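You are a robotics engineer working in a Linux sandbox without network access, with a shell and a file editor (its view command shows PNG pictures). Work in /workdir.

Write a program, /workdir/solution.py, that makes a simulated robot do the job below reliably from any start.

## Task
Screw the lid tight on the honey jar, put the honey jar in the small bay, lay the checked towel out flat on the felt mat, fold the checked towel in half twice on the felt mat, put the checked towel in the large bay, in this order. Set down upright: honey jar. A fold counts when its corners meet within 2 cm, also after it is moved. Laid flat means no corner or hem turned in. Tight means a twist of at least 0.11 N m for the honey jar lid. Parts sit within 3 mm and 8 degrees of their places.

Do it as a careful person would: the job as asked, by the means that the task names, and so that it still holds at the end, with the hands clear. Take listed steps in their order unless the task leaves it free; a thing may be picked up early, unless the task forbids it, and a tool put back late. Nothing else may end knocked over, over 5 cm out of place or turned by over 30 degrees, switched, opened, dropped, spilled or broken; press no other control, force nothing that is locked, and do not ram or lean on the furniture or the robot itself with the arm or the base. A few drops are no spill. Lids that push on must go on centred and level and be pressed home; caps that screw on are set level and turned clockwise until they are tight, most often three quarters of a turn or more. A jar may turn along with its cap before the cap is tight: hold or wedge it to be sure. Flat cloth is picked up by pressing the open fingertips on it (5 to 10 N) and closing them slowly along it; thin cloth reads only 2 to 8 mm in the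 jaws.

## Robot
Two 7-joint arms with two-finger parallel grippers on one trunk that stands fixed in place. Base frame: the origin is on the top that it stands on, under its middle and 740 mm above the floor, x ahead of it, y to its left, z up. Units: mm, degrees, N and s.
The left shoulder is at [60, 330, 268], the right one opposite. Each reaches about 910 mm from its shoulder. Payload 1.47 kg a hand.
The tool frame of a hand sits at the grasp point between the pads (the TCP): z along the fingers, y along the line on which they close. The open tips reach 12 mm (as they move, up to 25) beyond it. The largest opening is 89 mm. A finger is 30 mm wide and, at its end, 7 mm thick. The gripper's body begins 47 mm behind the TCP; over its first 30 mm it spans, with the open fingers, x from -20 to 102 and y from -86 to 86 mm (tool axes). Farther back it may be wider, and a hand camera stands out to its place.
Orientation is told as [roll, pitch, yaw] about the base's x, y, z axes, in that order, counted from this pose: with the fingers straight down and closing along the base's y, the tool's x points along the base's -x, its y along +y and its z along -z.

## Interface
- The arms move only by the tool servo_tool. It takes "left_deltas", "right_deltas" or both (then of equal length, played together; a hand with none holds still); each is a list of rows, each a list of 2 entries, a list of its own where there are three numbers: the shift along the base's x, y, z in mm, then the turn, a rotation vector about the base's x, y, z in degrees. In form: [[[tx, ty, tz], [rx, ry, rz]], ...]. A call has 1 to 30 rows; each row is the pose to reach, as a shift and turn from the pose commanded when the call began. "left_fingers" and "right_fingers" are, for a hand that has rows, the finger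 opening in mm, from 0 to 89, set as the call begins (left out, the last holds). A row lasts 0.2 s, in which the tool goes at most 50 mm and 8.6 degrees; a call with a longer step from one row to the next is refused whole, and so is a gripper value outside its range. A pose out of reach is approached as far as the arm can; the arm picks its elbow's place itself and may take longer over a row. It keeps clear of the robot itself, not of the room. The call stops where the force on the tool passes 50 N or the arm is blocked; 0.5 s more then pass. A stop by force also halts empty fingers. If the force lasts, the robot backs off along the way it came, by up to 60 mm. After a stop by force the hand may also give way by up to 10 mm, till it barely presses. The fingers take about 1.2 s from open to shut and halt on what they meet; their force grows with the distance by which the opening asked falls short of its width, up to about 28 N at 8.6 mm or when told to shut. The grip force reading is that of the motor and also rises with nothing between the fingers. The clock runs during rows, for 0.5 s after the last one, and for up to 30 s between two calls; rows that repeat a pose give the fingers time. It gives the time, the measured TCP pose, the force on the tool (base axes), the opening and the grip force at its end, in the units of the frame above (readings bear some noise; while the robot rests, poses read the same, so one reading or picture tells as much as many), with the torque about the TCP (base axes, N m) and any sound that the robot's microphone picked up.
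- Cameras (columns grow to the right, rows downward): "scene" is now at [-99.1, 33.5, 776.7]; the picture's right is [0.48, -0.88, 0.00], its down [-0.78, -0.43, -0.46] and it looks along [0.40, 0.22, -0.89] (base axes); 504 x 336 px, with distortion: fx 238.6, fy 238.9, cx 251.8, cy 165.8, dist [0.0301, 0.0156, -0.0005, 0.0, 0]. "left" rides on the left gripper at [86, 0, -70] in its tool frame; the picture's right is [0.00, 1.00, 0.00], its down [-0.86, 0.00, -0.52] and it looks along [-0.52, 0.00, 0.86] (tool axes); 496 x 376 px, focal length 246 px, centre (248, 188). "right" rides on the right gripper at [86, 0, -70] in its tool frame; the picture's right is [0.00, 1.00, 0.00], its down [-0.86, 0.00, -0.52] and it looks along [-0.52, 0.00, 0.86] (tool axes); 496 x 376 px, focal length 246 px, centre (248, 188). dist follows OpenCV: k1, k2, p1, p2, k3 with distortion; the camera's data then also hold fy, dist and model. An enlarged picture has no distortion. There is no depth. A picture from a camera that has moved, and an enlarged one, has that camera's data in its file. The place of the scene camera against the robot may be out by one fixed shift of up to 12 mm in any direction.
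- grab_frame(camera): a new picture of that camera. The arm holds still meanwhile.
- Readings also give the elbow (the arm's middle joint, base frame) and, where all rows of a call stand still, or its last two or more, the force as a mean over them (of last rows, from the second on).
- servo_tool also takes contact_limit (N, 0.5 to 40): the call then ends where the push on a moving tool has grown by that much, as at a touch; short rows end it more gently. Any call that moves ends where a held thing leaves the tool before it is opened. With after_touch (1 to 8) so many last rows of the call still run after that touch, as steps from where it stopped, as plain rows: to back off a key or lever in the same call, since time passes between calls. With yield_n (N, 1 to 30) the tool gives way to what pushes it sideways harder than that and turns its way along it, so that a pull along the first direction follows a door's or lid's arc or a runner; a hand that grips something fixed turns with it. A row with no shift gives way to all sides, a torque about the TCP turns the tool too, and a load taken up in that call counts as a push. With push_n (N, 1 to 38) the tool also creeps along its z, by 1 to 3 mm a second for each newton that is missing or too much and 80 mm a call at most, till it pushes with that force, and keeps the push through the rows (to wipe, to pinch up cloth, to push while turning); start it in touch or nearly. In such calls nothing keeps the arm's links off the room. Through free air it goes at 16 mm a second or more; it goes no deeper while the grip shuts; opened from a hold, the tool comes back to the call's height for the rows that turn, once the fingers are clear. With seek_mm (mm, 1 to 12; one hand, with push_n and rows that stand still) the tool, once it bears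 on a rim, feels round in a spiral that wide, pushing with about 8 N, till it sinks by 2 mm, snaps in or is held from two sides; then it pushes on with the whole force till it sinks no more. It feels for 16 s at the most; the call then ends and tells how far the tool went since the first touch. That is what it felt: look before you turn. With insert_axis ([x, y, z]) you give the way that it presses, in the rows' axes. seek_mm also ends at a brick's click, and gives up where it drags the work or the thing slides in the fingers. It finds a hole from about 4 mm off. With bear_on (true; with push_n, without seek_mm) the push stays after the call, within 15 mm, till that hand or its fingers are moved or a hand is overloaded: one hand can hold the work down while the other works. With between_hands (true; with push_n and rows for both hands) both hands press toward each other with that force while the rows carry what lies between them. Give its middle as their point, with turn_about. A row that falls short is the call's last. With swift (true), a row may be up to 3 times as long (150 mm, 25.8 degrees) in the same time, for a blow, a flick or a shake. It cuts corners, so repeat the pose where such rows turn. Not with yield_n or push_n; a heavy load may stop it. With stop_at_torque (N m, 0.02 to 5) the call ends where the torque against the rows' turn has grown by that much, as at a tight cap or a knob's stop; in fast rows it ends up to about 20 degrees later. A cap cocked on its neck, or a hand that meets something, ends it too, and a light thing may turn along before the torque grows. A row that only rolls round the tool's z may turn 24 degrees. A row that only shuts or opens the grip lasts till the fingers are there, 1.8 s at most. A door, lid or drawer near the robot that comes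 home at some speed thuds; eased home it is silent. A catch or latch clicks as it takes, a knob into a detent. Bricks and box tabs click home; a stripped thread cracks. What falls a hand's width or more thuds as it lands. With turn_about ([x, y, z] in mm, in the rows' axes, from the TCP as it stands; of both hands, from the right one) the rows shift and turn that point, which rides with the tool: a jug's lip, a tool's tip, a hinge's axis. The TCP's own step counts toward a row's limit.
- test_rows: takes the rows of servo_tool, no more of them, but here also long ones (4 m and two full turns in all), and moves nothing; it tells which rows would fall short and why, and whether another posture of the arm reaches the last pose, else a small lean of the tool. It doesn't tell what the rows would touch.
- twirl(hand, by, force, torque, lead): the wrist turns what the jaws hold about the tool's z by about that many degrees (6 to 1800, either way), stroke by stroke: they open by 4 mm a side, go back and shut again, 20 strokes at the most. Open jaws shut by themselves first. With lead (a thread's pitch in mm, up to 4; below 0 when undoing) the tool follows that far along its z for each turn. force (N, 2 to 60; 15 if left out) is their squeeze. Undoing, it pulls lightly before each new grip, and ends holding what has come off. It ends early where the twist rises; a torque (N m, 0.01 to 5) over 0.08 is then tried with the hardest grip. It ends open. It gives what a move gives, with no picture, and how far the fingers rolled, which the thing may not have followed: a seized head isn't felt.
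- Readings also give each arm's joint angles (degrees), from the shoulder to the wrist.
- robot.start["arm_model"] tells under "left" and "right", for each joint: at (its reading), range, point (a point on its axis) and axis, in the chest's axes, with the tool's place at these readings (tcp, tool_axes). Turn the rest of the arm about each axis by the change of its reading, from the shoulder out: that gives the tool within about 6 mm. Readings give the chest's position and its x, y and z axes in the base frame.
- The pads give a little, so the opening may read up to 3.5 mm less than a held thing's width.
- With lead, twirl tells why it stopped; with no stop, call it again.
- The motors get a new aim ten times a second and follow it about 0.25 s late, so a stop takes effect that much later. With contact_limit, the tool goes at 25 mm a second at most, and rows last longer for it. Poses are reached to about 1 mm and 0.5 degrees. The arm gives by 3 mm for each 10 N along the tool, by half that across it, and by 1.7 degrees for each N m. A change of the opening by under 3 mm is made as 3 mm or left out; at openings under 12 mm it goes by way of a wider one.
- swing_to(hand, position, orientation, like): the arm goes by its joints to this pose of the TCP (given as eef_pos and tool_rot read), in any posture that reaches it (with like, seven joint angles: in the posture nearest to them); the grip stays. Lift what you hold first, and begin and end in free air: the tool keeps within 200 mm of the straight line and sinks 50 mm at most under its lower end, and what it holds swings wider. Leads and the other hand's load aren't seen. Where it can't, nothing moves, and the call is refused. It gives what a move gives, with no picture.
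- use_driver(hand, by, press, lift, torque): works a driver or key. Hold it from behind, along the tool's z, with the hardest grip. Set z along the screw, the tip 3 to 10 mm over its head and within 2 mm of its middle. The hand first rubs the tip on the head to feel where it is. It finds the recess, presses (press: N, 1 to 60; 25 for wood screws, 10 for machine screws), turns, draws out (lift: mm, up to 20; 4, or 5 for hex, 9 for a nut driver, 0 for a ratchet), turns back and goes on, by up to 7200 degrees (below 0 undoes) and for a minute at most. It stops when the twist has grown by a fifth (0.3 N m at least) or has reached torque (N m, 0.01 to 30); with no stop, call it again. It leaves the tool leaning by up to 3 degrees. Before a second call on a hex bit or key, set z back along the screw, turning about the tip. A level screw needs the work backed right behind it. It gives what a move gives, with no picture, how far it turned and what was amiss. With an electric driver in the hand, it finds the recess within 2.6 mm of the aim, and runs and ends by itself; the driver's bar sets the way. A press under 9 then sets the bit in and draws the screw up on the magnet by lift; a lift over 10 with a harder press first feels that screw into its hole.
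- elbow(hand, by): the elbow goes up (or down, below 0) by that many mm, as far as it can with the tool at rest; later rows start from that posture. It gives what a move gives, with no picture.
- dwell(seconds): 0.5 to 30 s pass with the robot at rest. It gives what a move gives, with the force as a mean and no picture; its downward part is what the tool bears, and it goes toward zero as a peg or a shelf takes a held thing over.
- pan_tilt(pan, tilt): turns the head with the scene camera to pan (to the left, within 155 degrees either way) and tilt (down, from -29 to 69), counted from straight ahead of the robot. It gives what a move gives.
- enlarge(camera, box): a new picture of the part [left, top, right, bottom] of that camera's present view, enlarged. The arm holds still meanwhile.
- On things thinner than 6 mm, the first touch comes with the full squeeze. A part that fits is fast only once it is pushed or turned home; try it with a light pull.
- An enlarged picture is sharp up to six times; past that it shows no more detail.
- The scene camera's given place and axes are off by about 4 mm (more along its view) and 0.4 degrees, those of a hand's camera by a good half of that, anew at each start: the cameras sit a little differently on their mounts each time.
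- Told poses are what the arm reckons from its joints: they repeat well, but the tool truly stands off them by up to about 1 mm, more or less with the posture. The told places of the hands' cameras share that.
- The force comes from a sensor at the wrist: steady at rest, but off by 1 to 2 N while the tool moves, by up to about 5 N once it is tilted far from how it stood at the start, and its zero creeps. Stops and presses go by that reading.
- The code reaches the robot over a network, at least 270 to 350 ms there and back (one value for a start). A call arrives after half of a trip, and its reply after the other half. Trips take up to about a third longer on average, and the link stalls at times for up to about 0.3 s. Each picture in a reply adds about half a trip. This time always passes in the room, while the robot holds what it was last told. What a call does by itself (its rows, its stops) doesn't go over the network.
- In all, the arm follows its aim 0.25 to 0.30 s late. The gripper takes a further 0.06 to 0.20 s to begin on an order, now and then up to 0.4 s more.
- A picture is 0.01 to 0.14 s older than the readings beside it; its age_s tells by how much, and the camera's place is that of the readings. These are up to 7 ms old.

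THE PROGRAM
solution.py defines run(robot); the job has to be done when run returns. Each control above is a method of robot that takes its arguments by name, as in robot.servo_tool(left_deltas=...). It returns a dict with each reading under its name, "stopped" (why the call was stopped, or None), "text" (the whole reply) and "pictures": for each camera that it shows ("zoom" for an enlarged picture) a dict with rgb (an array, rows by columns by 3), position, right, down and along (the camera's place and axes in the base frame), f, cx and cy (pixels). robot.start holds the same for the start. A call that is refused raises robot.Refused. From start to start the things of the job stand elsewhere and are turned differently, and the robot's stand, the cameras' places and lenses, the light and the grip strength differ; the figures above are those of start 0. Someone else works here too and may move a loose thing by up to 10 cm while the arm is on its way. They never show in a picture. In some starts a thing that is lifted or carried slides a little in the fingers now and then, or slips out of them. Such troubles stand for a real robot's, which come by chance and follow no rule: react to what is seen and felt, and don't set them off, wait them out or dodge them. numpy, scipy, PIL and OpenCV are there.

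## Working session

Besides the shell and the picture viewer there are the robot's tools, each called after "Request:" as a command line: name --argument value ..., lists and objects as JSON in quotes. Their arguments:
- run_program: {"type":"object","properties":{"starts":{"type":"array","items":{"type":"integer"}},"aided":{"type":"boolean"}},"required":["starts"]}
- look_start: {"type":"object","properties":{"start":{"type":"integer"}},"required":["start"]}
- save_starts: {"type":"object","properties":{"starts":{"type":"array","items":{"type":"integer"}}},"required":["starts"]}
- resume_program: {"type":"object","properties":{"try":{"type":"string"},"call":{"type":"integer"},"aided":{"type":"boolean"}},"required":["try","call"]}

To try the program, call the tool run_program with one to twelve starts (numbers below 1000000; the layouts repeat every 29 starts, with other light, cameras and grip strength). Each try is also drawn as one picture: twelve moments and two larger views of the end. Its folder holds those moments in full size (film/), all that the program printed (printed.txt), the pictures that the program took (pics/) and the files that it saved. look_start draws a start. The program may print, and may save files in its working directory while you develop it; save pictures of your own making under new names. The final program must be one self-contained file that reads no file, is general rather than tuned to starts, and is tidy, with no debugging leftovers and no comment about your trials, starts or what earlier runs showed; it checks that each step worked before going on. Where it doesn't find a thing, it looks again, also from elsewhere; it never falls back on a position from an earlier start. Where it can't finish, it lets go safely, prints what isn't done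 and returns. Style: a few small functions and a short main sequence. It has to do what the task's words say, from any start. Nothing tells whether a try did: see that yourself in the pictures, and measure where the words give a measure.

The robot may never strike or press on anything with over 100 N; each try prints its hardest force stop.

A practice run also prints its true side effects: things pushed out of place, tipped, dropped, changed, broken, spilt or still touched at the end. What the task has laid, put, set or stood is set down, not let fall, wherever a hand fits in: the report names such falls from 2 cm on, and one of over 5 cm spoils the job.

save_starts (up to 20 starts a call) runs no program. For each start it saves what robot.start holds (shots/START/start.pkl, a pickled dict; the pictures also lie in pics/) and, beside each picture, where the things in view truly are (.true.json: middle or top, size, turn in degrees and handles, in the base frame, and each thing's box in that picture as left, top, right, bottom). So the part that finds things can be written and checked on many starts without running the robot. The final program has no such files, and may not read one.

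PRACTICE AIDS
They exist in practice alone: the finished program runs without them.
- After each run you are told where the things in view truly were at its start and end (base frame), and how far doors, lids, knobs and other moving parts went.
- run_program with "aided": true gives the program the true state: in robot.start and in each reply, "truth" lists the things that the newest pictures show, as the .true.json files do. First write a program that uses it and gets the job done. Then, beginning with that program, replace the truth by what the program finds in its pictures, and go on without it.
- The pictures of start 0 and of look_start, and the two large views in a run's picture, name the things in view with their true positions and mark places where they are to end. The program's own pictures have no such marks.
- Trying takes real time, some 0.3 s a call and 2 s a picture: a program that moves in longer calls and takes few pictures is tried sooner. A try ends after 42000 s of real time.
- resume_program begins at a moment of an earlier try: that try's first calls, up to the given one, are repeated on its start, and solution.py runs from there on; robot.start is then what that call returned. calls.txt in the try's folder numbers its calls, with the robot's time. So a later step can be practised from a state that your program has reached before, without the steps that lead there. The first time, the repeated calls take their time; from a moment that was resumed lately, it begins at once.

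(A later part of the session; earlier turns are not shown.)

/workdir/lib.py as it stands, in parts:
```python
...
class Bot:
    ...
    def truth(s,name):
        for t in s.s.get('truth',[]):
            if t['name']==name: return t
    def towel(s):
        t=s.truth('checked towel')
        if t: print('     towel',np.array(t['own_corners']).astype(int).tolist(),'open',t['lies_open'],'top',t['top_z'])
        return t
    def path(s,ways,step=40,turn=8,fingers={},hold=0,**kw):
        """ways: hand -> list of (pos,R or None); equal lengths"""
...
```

```bash
cd /workdir; mkdir -p src; cat > src/a_motion.py <<'EOF'
"""Close the honey jar, stow it, then spread, fold and stow the checked towel."""
import cv2
import numpy as np
from scipy.spatial.transform import Rotation

HANDS = ("left", "right")
OTHER = {"left": "right", "right": "left"}
SIDE = {"left": 1, "right": -1}
SHOULDER = {hand: np.array([60.0, 330.0 * SIDE[hand], 268.0]) for hand in HANDS}
UPPER_ARM, FOREARM, WRIST_OFFSET, HAND_LENGTH = 297.6, 351.0, 76.0, 247.0
FINGER_REACH, FINGER_HALF_WIDTH = 24.5, 15.0
FINGERS_DOWN = np.diag([-1.0, 1.0, -1.0])


class Trouble(Exception):
    """A step did not work."""


# ---------------------------------------------------------------- poses
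# A pose is [x, y, z, tilt about x, tilt about y, yaw]: the hand points down,
# turns by the yaw, and is then tilted by that rotation vector.

def unit(v):
    return np.asarray(v, float) / max(np.linalg.norm(v), 1e-9)


def heading(v):
    return np.degrees(np.arctan2(v[1], v[0]))


def direction(angle):
    return np.array([np.cos(np.radians(angle)), np.sin(np.radians(angle))])


def bearing(hand, point):
    return heading(np.asarray(point[:2]) - SHOULDER[hand][:2])


def radius(hand, point):
    return np.linalg.norm(np.asarray(point[:2]) - SHOULDER[hand][:2])


def rotation(pose):
    tilt = Rotation.from_rotvec([pose[3], pose[4], 0], degrees=True)
    return tilt * Rotation.from_euler("z", pose[5], degrees=True)


def tool_axes(pose):
    return rotation(pose).as_matrix() @ FINGERS_DOWN


def placed(pose, xy=None, z=None):
    """The pose moved to another place or height, turned as before."""
    pose = np.array(pose, float)
    if xy is not None:
        pose[:2] = xy[:2]
    if z is not None:
        pose[2] = z
    return pose


def yaw_closing_along(hand, point, line, near=180):
    """The yaw at which the fingers close along a line, well inside the wrist's range."""
    middle = bearing(hand, point) + near
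    return middle + (heading(line) - middle) % 180 - 90


def reach(hand, point, yaw, axis=None, lean=0):
    """A pose at the point, tilted about the axis no further from `lean` than the arm needs.

    The wrist must be neither too near the shoulder nor too far from it, and the
    elbow must stay ahead of the wall behind the robot.
    """
    out = np.append(direction(bearing(hand, point)), 0)
    axis = np.array([out[1], -out[0], 0]) if axis is None else np.append(axis[:2], 0)
    angles = np.arange(-60.0, 61.0)
    along = Rotation.from_rotvec(np.outer(angles, axis), degrees=True).apply([0, 0, -1])
    offset = out - (along @ out)[:, None] * along
    offset /= np.linalg.norm(offset, axis=1, keepdims=True)
    wrist = np.asarray(point) - HAND_LENGTH * along - WRIST_OFFSET * offset - SHOULDER[hand]
    span, level = np.linalg.norm(wrist, axis=1), np.hypot(wrist[:, 0], wrist[:, 1])
    bend = np.arccos(np.clip((UPPER_ARM**2 + span**2 - FOREARM**2) / (2 * UPPER_ARM * span), -1, 1))
    rise = np.arctan2(wrist[:, 2], level) + bend
    elbow_x = SHOULDER[hand][0] + UPPER_ARM * np.cos(rise) * wrist[:, 0] / np.maximum(level, 1)
    strain = np.maximum(0, 165 - span) + np.maximum(0, span - 620) + np.maximum(0, -55 - elbow_x)
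    strain += np.maximum(0, 100 - wrist @ out)
    angle = angles[np.argmin(strain + 0.05 * np.abs(angles - lean))]
    return np.array([*point, *(angle * axis[:2]), yaw], float)


def tip_offset(pose):
    """From the TCP to the middle of the finger ends, taken at their lowest height."""
    x_axis, _, z_axis = tool_axes(pose).T
    slant = np.clip(x_axis[2] / 0.3, -1, 1)
    offset = FINGER_REACH * z_axis - 0.6 * FINGER_HALF_WIDTH * slant * x_axis
    offset[2] = FINGER_REACH * z_axis[2] - FINGER_HALF_WIDTH * abs(x_axis[2])
    return offset


def tips_at(pose, xy, z):
    """The pose shifted so that the finger ends come to this place and height."""
    return np.append(np.append(xy, z) - tip_offset(pose), pose[3:])


# ---------------------------------------------------------------- the robot

class Rig:
    """The robot with its latest readings, moved by absolute poses."""

    def __init__(self, robot):
        self.robot = robot
        self.state = dict(robot.start)

    def call(self, name, **args):
        try:
            reply = getattr(self.robot, name)(**args)
        except self.robot.Refused as refusal:
            raise Trouble(f"{name} was refused: {refusal}")
        self.state.update(reply)
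        return reply

    def read(self, hand, name):
        return np.array(self.state[f"{hand}_{name}"], float)

    def pose(self, hand):
        point = self.read(hand, "eef_pos")
        turn = Rotation.from_euler("xyz", self.read(hand, "tool_rot"), degrees=True)
        up = turn.apply([0, 0, 1])
        axis = unit(np.cross([0, 0, 1], up))
        tilt = Rotation.from_rotvec(axis * np.arccos(np.clip(up[2], -1, 1)))
        yaw = heading((tilt.inv() * turn).apply([1, 0, 0]))
        wound = bearing(hand, point) + 180 + SIDE[hand] * self.read(hand, "joint angles")[6]
        yaw = wound + (yaw - wound + 180) % 360 - 180
        return np.array([*point, *tilt.as_rotvec(degrees=True)[:2], yaw])

    def move(self, ways, fingers=None, step=45, turn=8, rest=0, may_stop=False, **options):
        """Take each hand through its list of poses, in step with the other."""
        rows = {hand: [self.pose(hand)] for hand in ways}
        for goals in zip(*ways.values()):
            gaps = [goal - rows[hand][-1] for hand, goal in zip(ways, goals)]
            count = max(max(np.linalg.norm(g[:3]) / step, np.linalg.norm(g[3:]) / turn) for g in gaps)
            for hand, goal in zip(ways, goals):
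                rows[hand] += list(np.linspace(rows[hand][-1], goal, int(count) + 2)[1:])
        for hand in ways:
            rows[hand] += rows[hand][-1:] * rest
        for first in range(0, len(next(iter(rows.values()))) - 1, 30):
            args = {f"{hand}_fingers": width for hand, width in (fingers or {}).items()}
            for hand in ways:
                base, *poses = rows[hand][first:first + 31]
                args[f"{hand}_deltas"] = [self.row(base, pose) for pose in poses]
            stopped = self.call("servo_tool", **args, **options)["stopped"]
            if stopped and not may_stop:
                raise Trouble(stopped)
            if stopped:
                return stopped
        return None

    @staticmethod
    def row(base, pose):
        level = [rotation(placed(p))  for p in (base, pose)]
        turn = (level[1] * level[0].inv()).as_rotvec(degrees=True)
        return [(pose[:3] - base[:3]).tolist(), turn.tolist()]

    def go(self, hand, *poses, fingers=None, **options):
        return self.move({hand: poses}, None if fingers is None else {hand: fingers}, **options)

    def grip(self, hands, width, rows=1, **options):
        """Set the opening with the hands at rest."""
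        for hand in hands:
            options[f"{hand}_deltas"] = [[[0, 0, 0], [0, 0, 0]]] * rows
            options[f"{hand}_fingers"] = width
        self.call("servo_tool", **options)

    def swing(self, hand, pose, like=None):
        """Go to the pose by the joints, ending with the elbow up unless told otherwise."""
        angle = bearing(hand, pose)
        like = like or [-SIDE[hand] * angle, 0, 0, 130, 0, 60, SIDE[hand] * (pose[5] - angle - 180)]
        reply = self.call("swing_to", hand=hand, position=pose[:3].tolist(), like=[float(a) for a in like],
                          orientation=rotation(pose).as_euler("xyz", degrees=True).tolist())
        if reply["stopped"]:
            raise Trouble(reply["stopped"])

    def picture(self, camera):
        return self.call("grab_frame", camera=camera)["pictures"][camera]
EOF
sed -i 's/        level = \[rotation(placed(p))  for p in (base, pose)\]//; s/turn = (level\[1\] \* level\[0\].inv())/turn = (rotation(pose) * rotation(base).inv())/' src/a_motion.py
cat > dev.py <<'EOF'
"""development harness: builds the program from src/ and logs every call"""
import sys, glob, time, json, numpy as np, cv2, os
np.set_printoptions(precision=1,suppress=True,linewidth=200)
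def build(files=None):
    files=files or sorted(glob.glob('/workdir/src/*.py'))
    return '\n\n'.join(open(f).read().strip('\n')+'\n' for f in files)
def load():
    import types
    src=build();open('built.py','w').write(src)
    m=types.ModuleType('built');exec(compile(src,os.path.abspath('built.py'),'exec'),m.__dict__);return m
class Spy:
    def __init__(s,robot):
        s.r=robot;s.start=robot.start;s.Refused=robot.Refused;s.f=open('log.txt','w');s.n=0;s.t0=time.time();s.truth={};s.last={}
        s.note(robot.start);s.s=dict(robot.start)
    def note(s,o):
        for t in o.get('truth',[]): s.truth[t['name']]=t
    def log(s,*a): print(*a,file=s.f,flush=True)
    def __getattr__(s,name):
        def f(**k):
            s.n+=1
            fr=sys._getframe(1);who=[]
            while fr and len(who)<2:
                if fr.f_code.co_name not in('call','move','go','grip','swing','picture','f','<lambda>'):who.append(fr.f_code.co_name)
                fr=fr.f_back
            try:o=getattr(s.r,name)(**k)
            except s.Refused as e:
                s.log(s.n,name,who,'REFUSED',e,{a:b for a,b in k.items() if 'deltas' not in a});raise
            s.note(o);s.s.update(o)
            hs=[h for h in('left','right') if h+'_deltas' in k or k.get('hand')==h]
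            opt=' '.join(f'{a}={b}' for a,b in k.items() if a not in('left_deltas','right_deltas','position','orientation','like','hand'))
            s.log(f"#{s.n} t={s.s.get('time',0):.1f} r={time.time()-s.t0:.0f} {name} {'<'.join(who)} {opt}")
            if name!='test_rows':
              for h in hs:
                g=lambda n:np.array(o[h+'_'+n])
                s.log(f"      {h[0]} {g('eef_pos')} {g('tool_rot').round().astype(int)} F{g('force')} T{o[h+'_ft_torque']} w={o[h+'_gripper_width']}/{o[h+'_grasp_force']} el{g('elbow').round().astype(int)} j7={int(g('joint angles')[6])}")
            for l in o['text'].split('\n'):
                if not l.startswith(('time','left_','right_','chest','head pan','taken','left joints','right joints','stops so')) and 'f, cx' not in l and 'changed by as much' not in l: s.log('      !',l)
            for n,t in s.truth.items():
                if n=='checked towel': d=f"{np.array(t['own_corners']).astype(int).tolist()} open={t['lies_open']} top={t['top_z']:.0f}"
                else: d=f"{np.array(t.get('centre',t.get('top'))).astype(int).tolist()} yaw={t['yaw']:.0f} tilt={t.get('tilt')}"
                if s.last.get(n)!=d and n!='candle': s.log('      *',n,d)
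                s.last[n]=d
            for c,p in o.get('pictures',{}).items():
                os.makedirs('my',exist_ok=True)
                cv2.imwrite(f'my/{s.n:03d}_{c}.png',p['rgb'][...,::-1])
                json.dump({**{a:(b.tolist() if hasattr(b,'tolist') else b) for a,b in p.items() if a!='rgb'},'truth':s.truth,'who':who,'state':{a:b for a,b in s.s.items() if a.startswith(('left_','right_'))}},open(f'my/{s.n:03d}_{c}.json','w'))
            return o
        return f
EOF
cat > solution.py <<'EOF'
import sys;sys.path.insert(0,'/workdir')
import dev, numpy as np
def run(robot):
    M=dev.load();globals().update({k:v for k,v in M.__dict__.items() if not k.startswith('__') and k!='run'})
    spy=dev.Spy(robot);rig=Rig(spy)
    T=lambda n:np.array(spy.truth[n].get('centre',spy.truth[n].get('top')))[:2]
    rig.call('pan_tilt',pan=0,tilt=62)
    rig.swing('left',reach('left',[420,480,400],150))
    rig.picture('left')
    rig.swing('right',reach('right',[420,-420,300],180))
    p=rig.picture('scene');rig.call('enlarge',camera='scene',box=[240,100,450,260])
    my=T('small bay')[1]-425
    def pick(hand,name,ztip,hover):
        xy=T(name);a=bearing(hand,xy)
        low=reach(hand,[*xy,ztip+24],a+180)
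        rig.swing(hand,reach(hand,[*xy,hover],a+180));rig.picture(hand)
        xy=T(name)
        rig.go(hand,tips_at(low,xy,ztip+55),tips_at(low,xy,ztip),fingers=72)
        rig.grip([hand],0)
        return rig.pose(hand),xy
    J=T('honey jar')
    if radius('right',J)<255:
        p,xy=pick('right','honey jar',22,150)
        spots=[np.array([x,y]) for x in(320,370) for y in(my-320,my-400)]
        W=max(spots,key=lambda s:np.linalg.norm(s-T('honey jar lid')))
        q=placed(p,p[:2]+W-xy)
        rig.go('right',placed(p,z=p[2]+25),placed(q,z=p[2]+25),placed(q,z=p[2]+5),step=30)
        rig.go('right',placed(q,z=p[2]-8),contact_limit=2,may_stop=True)
        rig.grip(['right'],72);rig.go('right',placed(q,z=130))
    p,xy=pick('right','honey jar lid',1.5,120)
    J=T('honey jar');q=placed(p,p[:2]+J-xy)
    rig.go('right',placed(p,p[:2]+40*direction(bearing('right',p)),z=p[2]+85),placed(q,z=p[2]+125));rig.picture('right')
    J=T('honey jar');q=placed(q,rig.pose('right')[:2]+J-T('honey jar lid'))
    rig.go('right',placed(q,z=p[2]+66))
    rig.go('right',placed(q,z=p[2]+48),contact_limit=3,may_stop=True)
    rig.grip(['right'],66)
    J=T('honey jar');a=bearing('right',J)
    rig.go('right',placed(rig.pose('right'),z=110))
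    top=np.array([*J,130,0,0,a+340]);rig.swing('right',top);rig.picture('right')
    rig.go('right',placed(top,z=80.5));rig.grip(['right'],0)
    rig.grip(['right'],0,rows=2,push_n=4)
    for k in range(2):
        rig.call('servo_tool',right_deltas=[[[0,0,0],[0,0,-14*i]] for i in range(1,11)],push_n=4)
    p=rig.pose('right');H=np.array([350,min(my-320,-130)])
    p[3:5]=0
    rig.go('right',placed(p,z=p[2]+10),rest=2)
    rig.go('right',placed(p,z=p[2]+25),placed(p,H,z=p[2]+25),placed(p,H,z=205),step=30)
    side=np.array([H[0],H[1],150,-90,0,90.])
    spy.log('axes',tool_axes(side))
    rig.swing('left',placed(side,side[:2]+[0,110],z=210),like=[35,10,0,145,115,79,23])
    rig.picture('left')
    rig.go('left',placed(side,side[:2]+[0,60]),side,fingers=80)
    rig.picture('scene')
    rig.grip(['left'],0);rig.call('dwell',seconds=0.5);rig.grip(['right','left'],0,rows=2)
    for lim in (0.15,0.1,0.1):
        rig.call('servo_tool',right_deltas=[[[0,0,-0.033*i],[0,0,-3*i]] for i in range(1,16)],stop_at_torque=lim)
        rig.grip(['right','left'],0,rows=2)
    rig.grip(['left'],80)
    rig.go('left',placed(side,side[:2]+[0,60]),placed(side,side[:2]+[0,130],z=210))
    p=rig.pose('right');p[3:5]=0
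    rig.go('right',placed(p,z=85));rig.go('right',placed(p,z=65),contact_limit=3,may_stop=True)
    rig.grip(['right'],72);rig.go('right',placed(p,z=150))
    rig.swing('right',reach('right',[400,-480,200],160))
    p,xy=pick('left','honey jar',24,150)
    B=T('small bay');q=np.array([*B,0,0,0,180]);
    rig.go('left',placed(p,z=170),placed(q,[400,150],z=170),placed(q,z=170));rig.picture('left')
    rig.go('left',placed(q,z=p[2]+14));rig.go('left',placed(q,z=p[2]-5),contact_limit=2,may_stop=True)
    rig.grip(['left'],72);rig.go('left',placed(q,z=150));rig.picture('left')
    rig.swing('left',reach('left',[420,my,400],180));rig.picture('left')
EOF
mkdir -p tmp/x && cd tmp/x && python3 -c "
import sys;sys.path.insert(0,'/workdir')
import dev,numpy as np
M=dev.load()
print(M.tool_axes(np.array([0,0,0,-90,0,90.])).round(2))
for p in ([96,-224,25],[96,-224,120],[133,-249,46],[133,-249,150],[220,-149,25],[420,-420,300],[330,170,585],[330,-256,130]): print(p,M.reach('right',p,0))
print(M.reach('left',[420,480,400],150), M.reach('left',[135,270,25],180,axis=[0,1]), M.reach('right',[135,-140,25],180,axis=[0,1]))
"
```

```text
[[-0. -1.  0.]
 [-0.  0. -1.]
 [ 1. -0. -0.]]
[96, -224, 25] [  96.  -224.    25.   -27.5    9.3    0. ]
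[96, -224, 120] [  96.  -224.   120.   -18.9    6.4    0. ]
[133, -249, 46] [ 133.  -249.    46.   -21.5   19.4    0. ]
[133, -249, 150] [ 133.  -249.   150.   -21.5   19.4    0. ]
[220, -149, 25] [ 220. -149.   25.    0.   -0.    0.]
[420, -420, 300] [ 420. -420.  300.   -0.   -0.    0.]
[330, 170, 585] [330.  170.  585.   27.3 -14.7   0. ]
[330, -256, 130] [ 330. -256.  130.    0.   -0.    0.]
[420. 480. 400.   0.  -0. 150.] [135. 270.  25.   0.  34. 180.] [ 135. -140.   25.    0.   16.  180.]
```

```bash
cd /workdir && ls && cat src/a_motion.py && cat dev.py
```

```text
__pycache__
dev.py
kin.py
lib.py
mont.py
pics
runs
shots
solution.py
src
start0
tmp
vis.py
"""Close the honey jar, stow it, then spread, fold and stow the checked towel."""
import cv2
import numpy as np
from scipy.spatial.transform import Rotation

HANDS = ("left", "right")
OTHER = {"left": "right", "right": "left"}
SIDE = {"left": 1, "right": -1}
SHOULDER = {hand: np.array([60.0, 330.0 * SIDE[hand], 268.0]) for hand in HANDS}
UPPER_ARM, FOREARM, WRIST_OFFSET, HAND_LENGTH = 297.6, 351.0, 76.0, 247.0
FINGER_REACH, FINGER_HALF_WIDTH = 24.5, 15.0
FINGERS_DOWN = np.diag([-1.0, 1.0, -1.0])


class Trouble(Exception):
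    """A step did not work."""


# ---------------------------------------------------------------- poses
# A pose is [x, y, z, tilt about x, tilt about y, yaw]: the hand points down,
# turns by the yaw, and is then tilted by that rotation vector.

def unit(v):
    return np.asarray(v, float) / max(np.linalg.norm(v), 1e-9)


def heading(v):
    return np.degrees(np.arctan2(v[1], v[0]))


def direction(angle):
    return np.array([np.cos(np.radians(angle)), np.sin(np.radians(angle))])


def bearing(hand, point):
    return heading(np.asarray(point[:2]) - SHOULDER[hand][:2])


def radius(hand, point):
    return np.linalg.norm(np.asarray(point[:2]) - SHOULDER[hand][:2])


def rotation(pose):
    tilt = Rotation.from_rotvec([pose[3], pose[4], 0], degrees=True)
    return tilt * Rotation.from_euler("z", pose[5], degrees=True)


def tool_axes(pose):
    return rotation(pose).as_matrix() @ FINGERS_DOWN


def placed(pose, xy=None, z=None):
    """The pose moved to another place or height, turned as before."""
    pose = np.array(pose, float)
    if xy is not None:
        pose[:2] = xy[:2]
    if z is not None:
        pose[2] = z
    return pose


def yaw_closing_along(hand, point, line, near=180):
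    """The yaw at which the fingers close along a line, well inside the wrist's range."""
    middle = bearing(hand, point) + near
    return middle + (heading(line) - middle) % 180 - 90


def reach(hand, point, yaw, axis=None, lean=0):
    """A pose at the point, tilted about the axis no further from `lean` than the arm needs.

    The wrist must be neither too near the shoulder nor too far from it, and the
    elbow must stay ahead of the wall behind the robot.
    """
    out = np.append(direction(bearing(hand, point)), 0)
    axis = np.array([out[1], -out[0], 0]) if axis is None else np.append(axis[:2], 0)
    angles = np.arange(-60.0, 61.0)
    along = Rotation.from_rotvec(np.outer(angles, axis), degrees=True).apply([0, 0, -1])
    offset = out - (along @ out)[:, None] * along
    offset /= np.linalg.norm(offset, axis=1, keepdims=True)
    wrist = np.asarray(point) - HAND_LENGTH * along - WRIST_OFFSET * offset - SHOULDER[hand]
    span, level = np.linalg.norm(wrist, axis=1), np.hypot(wrist[:, 0], wrist[:, 1])
    bend = np.arccos(np.clip((UPPER_ARM**2 + span**2 - FOREARM**2) / (2 * UPPER_ARM * span), -1, 1))
    rise = np.arctan2(wrist[:, 2], level) + bend
    elbow_x = SHOULDER[hand][0] + UPPER_ARM * np.cos(rise) * wrist[:, 0] / np.maximum(level, 1)
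    strain = np.maximum(0, 165 - span) + np.maximum(0, span - 620) + np.maximum(0, -55 - elbow_x)
    strain += np.maximum(0, 100 - wrist @ out)
    angle = angles[np.argmin(strain + 0.05 * np.abs(angles - lean))]
    return np.array([*point, *(angle * axis[:2]), yaw], float)


def tip_offset(pose):
    """From the TCP to the middle of the finger ends, taken at their lowest height."""
    x_axis, _, z_axis = tool_axes(pose).T
    slant = np.clip(x_axis[2] / 0.3, -1, 1)
    offset = FINGER_REACH * z_axis - 0.6 * FINGER_HALF_WIDTH * slant * x_axis
    offset[2] = FINGER_REACH * z_axis[2] - FINGER_HALF_WIDTH * abs(x_axis[2])
    return offset


def tips_at(pose, xy, z):
    """The pose shifted so that the finger ends come to this place and height."""
    return np.append(np.append(xy, z) - tip_offset(pose), pose[3:])


# ---------------------------------------------------------------- the robot

class Rig:
    """The robot with its latest readings, moved by absolute poses."""

    def __init__(self, robot):
        self.robot = robot
        self.state = dict(robot.start)

    def call(self, name, **args):
        try:
            reply = getattr(self.robot, name)(**args)
        except self.robot.Refused as refusal:
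            raise Trouble(f"{name} was refused: {refusal}")
        self.state.update(reply)
        return reply

    def read(self, hand, name):
        return np.array(self.state[f"{hand}_{name}"], float)

    def pose(self, hand):
        point = self.read(hand, "eef_pos")
        turn = Rotation.from_euler("xyz", self.read(hand, "tool_rot"), degrees=True)
        up = turn.apply([0, 0, 1])
        axis = unit(np.cross([0, 0, 1], up))
        tilt = Rotation.from_rotvec(axis * np.arccos(np.clip(up[2], -1, 1)))
        yaw = heading((tilt.inv() * turn).apply([1, 0, 0]))
        wound = bearing(hand, point) + 180 + SIDE[hand] * self.read(hand, "joint angles")[6]
        yaw = wound + (yaw - wound + 180) % 360 - 180
        return np.array([*point, *tilt.as_rotvec(degrees=True)[:2], yaw])

    def move(self, ways, fingers=None, step=45, turn=8, rest=0, may_stop=False, **options):
        """Take each hand through its list of poses, in step with the other."""
        rows = {hand: [self.pose(hand)] for hand in ways}
        for goals in zip(*ways.values()):
            gaps = [goal - rows[hand][-1] for hand, goal in zip(ways, goals)]
            count = max(max(np.linalg.norm(g[:3]) / step, np.linalg.norm(g[3:]) / turn) for g in gaps)
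            for hand, goal in zip(ways, goals):
                rows[hand] += list(np.linspace(rows[hand][-1], goal, int(count) + 2)[1:])
        for hand in ways:
            rows[hand] += rows[hand][-1:] * rest
        for first in range(0, len(next(iter(rows.values()))) - 1, 30):
            args = {f"{hand}_fingers": width for hand, width in (fingers or {}).items()}
            for hand in ways:
                base, *poses = rows[hand][first:first + 31]
                args[f"{hand}_deltas"] = [self.row(base, pose) for pose in poses]
            stopped = self.call("servo_tool", **args, **options)["stopped"]
            if stopped and not may_stop:
                raise Trouble(stopped)
            if stopped:
                return stopped
        return None

    @staticmethod
    def row(base, pose):

        turn = (rotation(pose) * rotation(base).inv()).as_rotvec(degrees=True)
        return [(pose[:3] - base[:3]).tolist(), turn.tolist()]

    def go(self, hand, *poses, fingers=None, **options):
        return self.move({hand: poses}, None if fingers is None else {hand: fingers}, **options)

    def grip(self, hands, width, rows=1, **options):
        """Set the opening with the hands at rest."""
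        for hand in hands:
            options[f"{hand}_deltas"] = [[[0, 0, 0], [0, 0, 0]]] * rows
            options[f"{hand}_fingers"] = width
        self.call("servo_tool", **options)

    def swing(self, hand, pose, like=None):
        """Go to the pose by the joints, ending with the elbow up unless told otherwise."""
        angle = bearing(hand, pose)
        like = like or [-SIDE[hand] * angle, 0, 0, 130, 0, 60, SIDE[hand] * (pose[5] - angle - 180)]
        reply = self.call("swing_to", hand=hand, position=pose[:3].tolist(), like=[float(a) for a in like],
                          orientation=rotation(pose).as_euler("xyz", degrees=True).tolist())
        if reply["stopped"]:
            raise Trouble(reply["stopped"])

    def picture(self, camera):
        return self.call("grab_frame", camera=camera)["pictures"][camera]
"""development harness: builds the program from src/ and logs every call"""
import sys, glob, time, json, numpy as np, cv2, os
np.set_printoptions(precision=1,suppress=True,linewidth=200)
def build(files=None):
    files=files or sorted(glob.glob('/workdir/src/*.py'))
    return '\n\n'.join(open(f).read().strip('\n')+'\n' for f in files)
def load():
    import types
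    src=build();open('built.py','w').write(src)
    m=types.ModuleType('built');exec(compile(src,os.path.abspath('built.py'),'exec'),m.__dict__);return m
class Spy:
    def __init__(s,robot):
        s.r=robot;s.start=robot.start;s.Refused=robot.Refused;s.f=open('log.txt','w');s.n=0;s.t0=time.time();s.truth={};s.last={}
        s.note(robot.start);s.s=dict(robot.start)
    def note(s,o):
        for t in o.get('truth',[]): s.truth[t['name']]=t
    def log(s,*a): print(*a,file=s.f,flush=True)
    def __getattr__(s,name):
        def f(**k):
            s.n+=1
            fr=sys._getframe(1);who=[]
            while fr and len(who)<2:
                if fr.f_code.co_name not in('call','move','go','grip','swing','picture','f','<lambda>'):who.append(fr.f_code.co_name)
                fr=fr.f_back
            try:o=getattr(s.r,name)(**k)
            except s.Refused as e:
                s.log(s.n,name,who,'REFUSED',e,{a:b for a,b in k.items() if 'deltas' not in a});raise
            s.note(o);s.s.update(o)
            hs=[h for h in('left','right') if h+'_deltas' in k or k.get('hand')==h]
            opt=' '.join(f'{a}={b}' for a,b in k.items() if a not in('left_deltas','right_deltas','position','orientation','like','hand'))
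            s.log(f"#{s.n} t={s.s.get('time',0):.1f} r={time.time()-s.t0:.0f} {name} {'<'.join(who)} {opt}")
            if name!='test_rows':
              for h in hs:
                g=lambda n:np.array(o[h+'_'+n])
                s.log(f"      {h[0]} {g('eef_pos')} {g('tool_rot').round().astype(int)} F{g('force')} T{o[h+'_ft_torque']} w={o[h+'_gripper_width']}/{o[h+'_grasp_force']} el{g('elbow').round().astype(int)} j7={int(g('joint angles')[6])}")
            for l in o['text'].split('\n'):
                if not l.startswith(('time','left_','right_','chest','head pan','taken','left joints','right joints','stops so')) and 'f, cx' not in l and 'changed by as much' not in l: s.log('      !',l)
            for n,t in s.truth.items():
                if n=='checked towel': d=f"{np.array(t['own_corners']).astype(int).tolist()} open={t['lies_open']} top={t['top_z']:.0f}"
                else: d=f"{np.array(t.get('centre',t.get('top'))).astype(int).tolist()} yaw={t['yaw']:.0f} tilt={t.get('tilt')}"
                if s.last.get(n)!=d and n!='candle': s.log('      *',n,d)
                s.last[n]=d
            for c,p in o.get('pictures',{}).items():
                os.makedirs('my',exist_ok=True)
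                cv2.imwrite(f'my/{s.n:03d}_{c}.png',p['rgb'][...,::-1])
                json.dump({**{a:(b.tolist() if hasattr(b,'tolist') else b) for a,b in p.items() if a!='rgb'},'truth':s.truth,'who':who,'state':{a:b for a,b in s.s.items() if a.startswith(('left_','right_'))}},open(f'my/{s.n:03d}_{c}.json','w'))
            return o
        return f
```

```bash
cd /workdir && cat solution.py && cat vis.py && cat mont.py && ls runs
```

```text
import sys;sys.path.insert(0,'/workdir')
import dev, numpy as np
def run(robot):
    M=dev.load();globals().update({k:v for k,v in M.__dict__.items() if not k.startswith('__') and k!='run'})
    spy=dev.Spy(robot);rig=Rig(spy)
    T=lambda n:np.array(spy.truth[n].get('centre',spy.truth[n].get('top')))[:2]
    rig.call('pan_tilt',pan=0,tilt=62)
    rig.swing('left',reach('left',[420,480,400],150))
    rig.picture('left')
    rig.swing('right',reach('right',[420,-420,300],180))
    p=rig.picture('scene');rig.call('enlarge',camera='scene',box=[240,100,450,260])
    my=T('small bay')[1]-425
    def pick(hand,name,ztip,hover):
        xy=T(name);a=bearing(hand,xy)
        low=reach(hand,[*xy,ztip+24],a+180)
        rig.swing(hand,reach(hand,[*xy,hover],a+180));rig.picture(hand)
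        xy=T(name)
        rig.go(hand,tips_at(low,xy,ztip+55),tips_at(low,xy,ztip),fingers=72)
        rig.grip([hand],0)
        return rig.pose(hand),xy
    J=T('honey jar')
    if radius('right',J)<255:
        p,xy=pick('right','honey jar',22,150)
        spots=[np.array([x,y]) for x in(320,370) for y in(my-320,my-400)]
        W=max(spots,key=lambda s:np.linalg.norm(s-T('honey jar lid')))
        q=placed(p,p[:2]+W-xy)
        rig.go('right',placed(p,z=p[2]+25),placed(q,z=p[2]+25),placed(q,z=p[2]+5),step=30)
        rig.go('right',placed(q,z=p[2]-8),contact_limit=2,may_stop=True)
        rig.grip(['right'],72);rig.go('right',placed(q,z=130))
    p,xy=pick('right','honey jar lid',1.5,120)
    J=T('honey jar');q=placed(p,p[:2]+J-xy)
    rig.go('right',placed(p,p[:2]+40*direction(bearing('right',p)),z=p[2]+85),placed(q,z=p[2]+125));rig.picture('right')
    J=T('honey jar');q=placed(q,rig.pose('right')[:2]+J-T('honey jar lid'))
    rig.go('right',placed(q,z=p[2]+66))
    rig.go('right',placed(q,z=p[2]+48),contact_limit=3,may_stop=True)
    rig.grip(['right'],66)
    J=T('honey jar');a=bearing('right',J)
    rig.go('right',placed(rig.pose('right'),z=110))
    top=np.array([*J,130,0,0,a+340]);rig.swing('right',top);rig.picture('right')
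    rig.go('right',placed(top,z=80.5));rig.grip(['right'],0)
    rig.grip(['right'],0,rows=2,push_n=4)
    for k in range(2):
        rig.call('servo_tool',right_deltas=[[[0,0,0],[0,0,-14*i]] for i in range(1,11)],push_n=4)
    p=rig.pose('right');H=np.array([350,min(my-320,-130)])
    p[3:5]=0
    rig.go('right',placed(p,z=p[2]+10),rest=2)
    rig.go('right',placed(p,z=p[2]+25),placed(p,H,z=p[2]+25),placed(p,H,z=205),step=30)
    side=np.array([H[0],H[1],150,-90,0,90.])
    spy.log('axes',tool_axes(side))
    rig.swing('left',placed(side,side[:2]+[0,110],z=210),like=[35,10,0,145,115,79,23])
    rig.picture('left')
    rig.go('left',placed(side,side[:2]+[0,60]),side,fingers=80)
    rig.picture('scene')
    rig.grip(['left'],0);rig.call('dwell',seconds=0.5);rig.grip(['right','left'],0,rows=2)
    for lim in (0.15,0.1,0.1):
        rig.call('servo_tool',right_deltas=[[[0,0,-0.033*i],[0,0,-3*i]] for i in range(1,16)],stop_at_torque=lim)
        rig.grip(['right','left'],0,rows=2)
    rig.grip(['left'],80)
    rig.go('left',placed(side,side[:2]+[0,60]),placed(side,side[:2]+[0,130],z=210))
    p=rig.pose('right');p[3:5]=0
    rig.go('right',placed(p,z=85));rig.go('right',placed(p,z=65),contact_limit=3,may_stop=True)
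    rig.grip(['right'],72);rig.go('right',placed(p,z=150))
    rig.swing('right',reach('right',[400,-480,200],160))
    p,xy=pick('left','honey jar',24,150)
    B=T('small bay');q=np.array([*B,0,0,0,180]);
    rig.go('left',placed(p,z=170),placed(q,[400,150],z=170),placed(q,z=170));rig.picture('left')
    rig.go('left',placed(q,z=p[2]+14));rig.go('left',placed(q,z=p[2]-5),contact_limit=2,may_stop=True)
    rig.grip(['left'],72);rig.go('left',placed(q,z=150));rig.picture('left')
    rig.swing('left',reach('left',[420,my,400],180));rig.picture('left')
import numpy as np, cv2, json, pickle
def load(f):
    d=json.load(open(f.replace('.png','.json')))
    p={k:(np.array(v) if isinstance(v,list) else v) for k,v in d.items()}
    p['rgb']=cv2.imread(f)[...,::-1].copy();return p
def project(pic,P):
    d=np.asarray(P,float)-pic['position']
    z=np.maximum(d@pic['along'],1e-3);x=d@pic['right']/z;y=d@pic['down']/z
    if 'dist' in pic:
        k1,k2,p1,p2,k3=pic['dist'];r=x*x+y*y;s=1+r*(k1+r*(k2+r*k3))
        x,y=x*s+2*p1*x*y+p2*(r+2*x*x),y*s+p1*(r+2*y*y)+2*p2*x*y
    return np.stack([x*pic['f']+pic['cx'],y*pic.get('fy',pic['f'])+pic['cy']],-1)
def top(pic,z=3,x=(0,600),y=(-500,850),s=1.):
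    X,Y=np.meshgrid(np.arange(x[1],x[0],-s),np.arange(y[1],y[0],-s),indexing='ij')
    uv=(project(pic,np.stack([X,Y,np.full_like(X,z)],-1))-0.5).astype(np.float32)
    return cv2.remap(pic['rgb'],uv[...,0],uv[...,1],cv2.INTER_LINEAR),X,Y
import sys
from PIL import Image, ImageDraw
def mont(files,out,cols=3,scale=1.0):
    ims=[Image.open(f).convert('RGB') for f in files]
    ims=[im.resize((int(im.width*scale),int(im.height*scale)),Image.LANCZOS) if scale!=1 else im for im in ims]
    W=max(i.width for i in ims);H=max(i.height for i in ims)
    rows=(len(ims)+cols-1)//cols
    m=Image.new('RGB',(W*cols,H*rows))
    d=ImageDraw.Draw(m)
    for i,im in enumerate(ims):
        m.paste(im,((i%cols)*W,(i//cols)*H))
        t='/'.join(files[i].split('/')[-3:]).replace('/pics','')
        d.rectangle([(i%cols)*W,(i//cols)*H,(i%cols)*W+6*len(t)+4,(i//cols)*H+12],fill=(0,0,0))
        d.text(((i%cols)*W+2,(i//cols)*H),t,fill=(255,255,0))
    m.save(out)
if __name__=='__main__':
    mont(sys.argv[4:],sys.argv[1],int(sys.argv[2]),float(sys.argv[3]))
002_start1
004_start0
005_start3
006_start0
007_start0
008_start0
009_start0
010_start1
010_start16
010_start23
010_start3
011_start0
012_start0
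013_start0
013_start29
```

```bash
cd /workdir && sed -i 's/150,-90,0,90\.\]/150,-90,0,270.]/' solution.py && grep -n "side=" solution.py && cp solution.py tmp/exp_jar.py
```

```text
48:    side=np.array([H[0],H[1],150,-90,0,270.])
```

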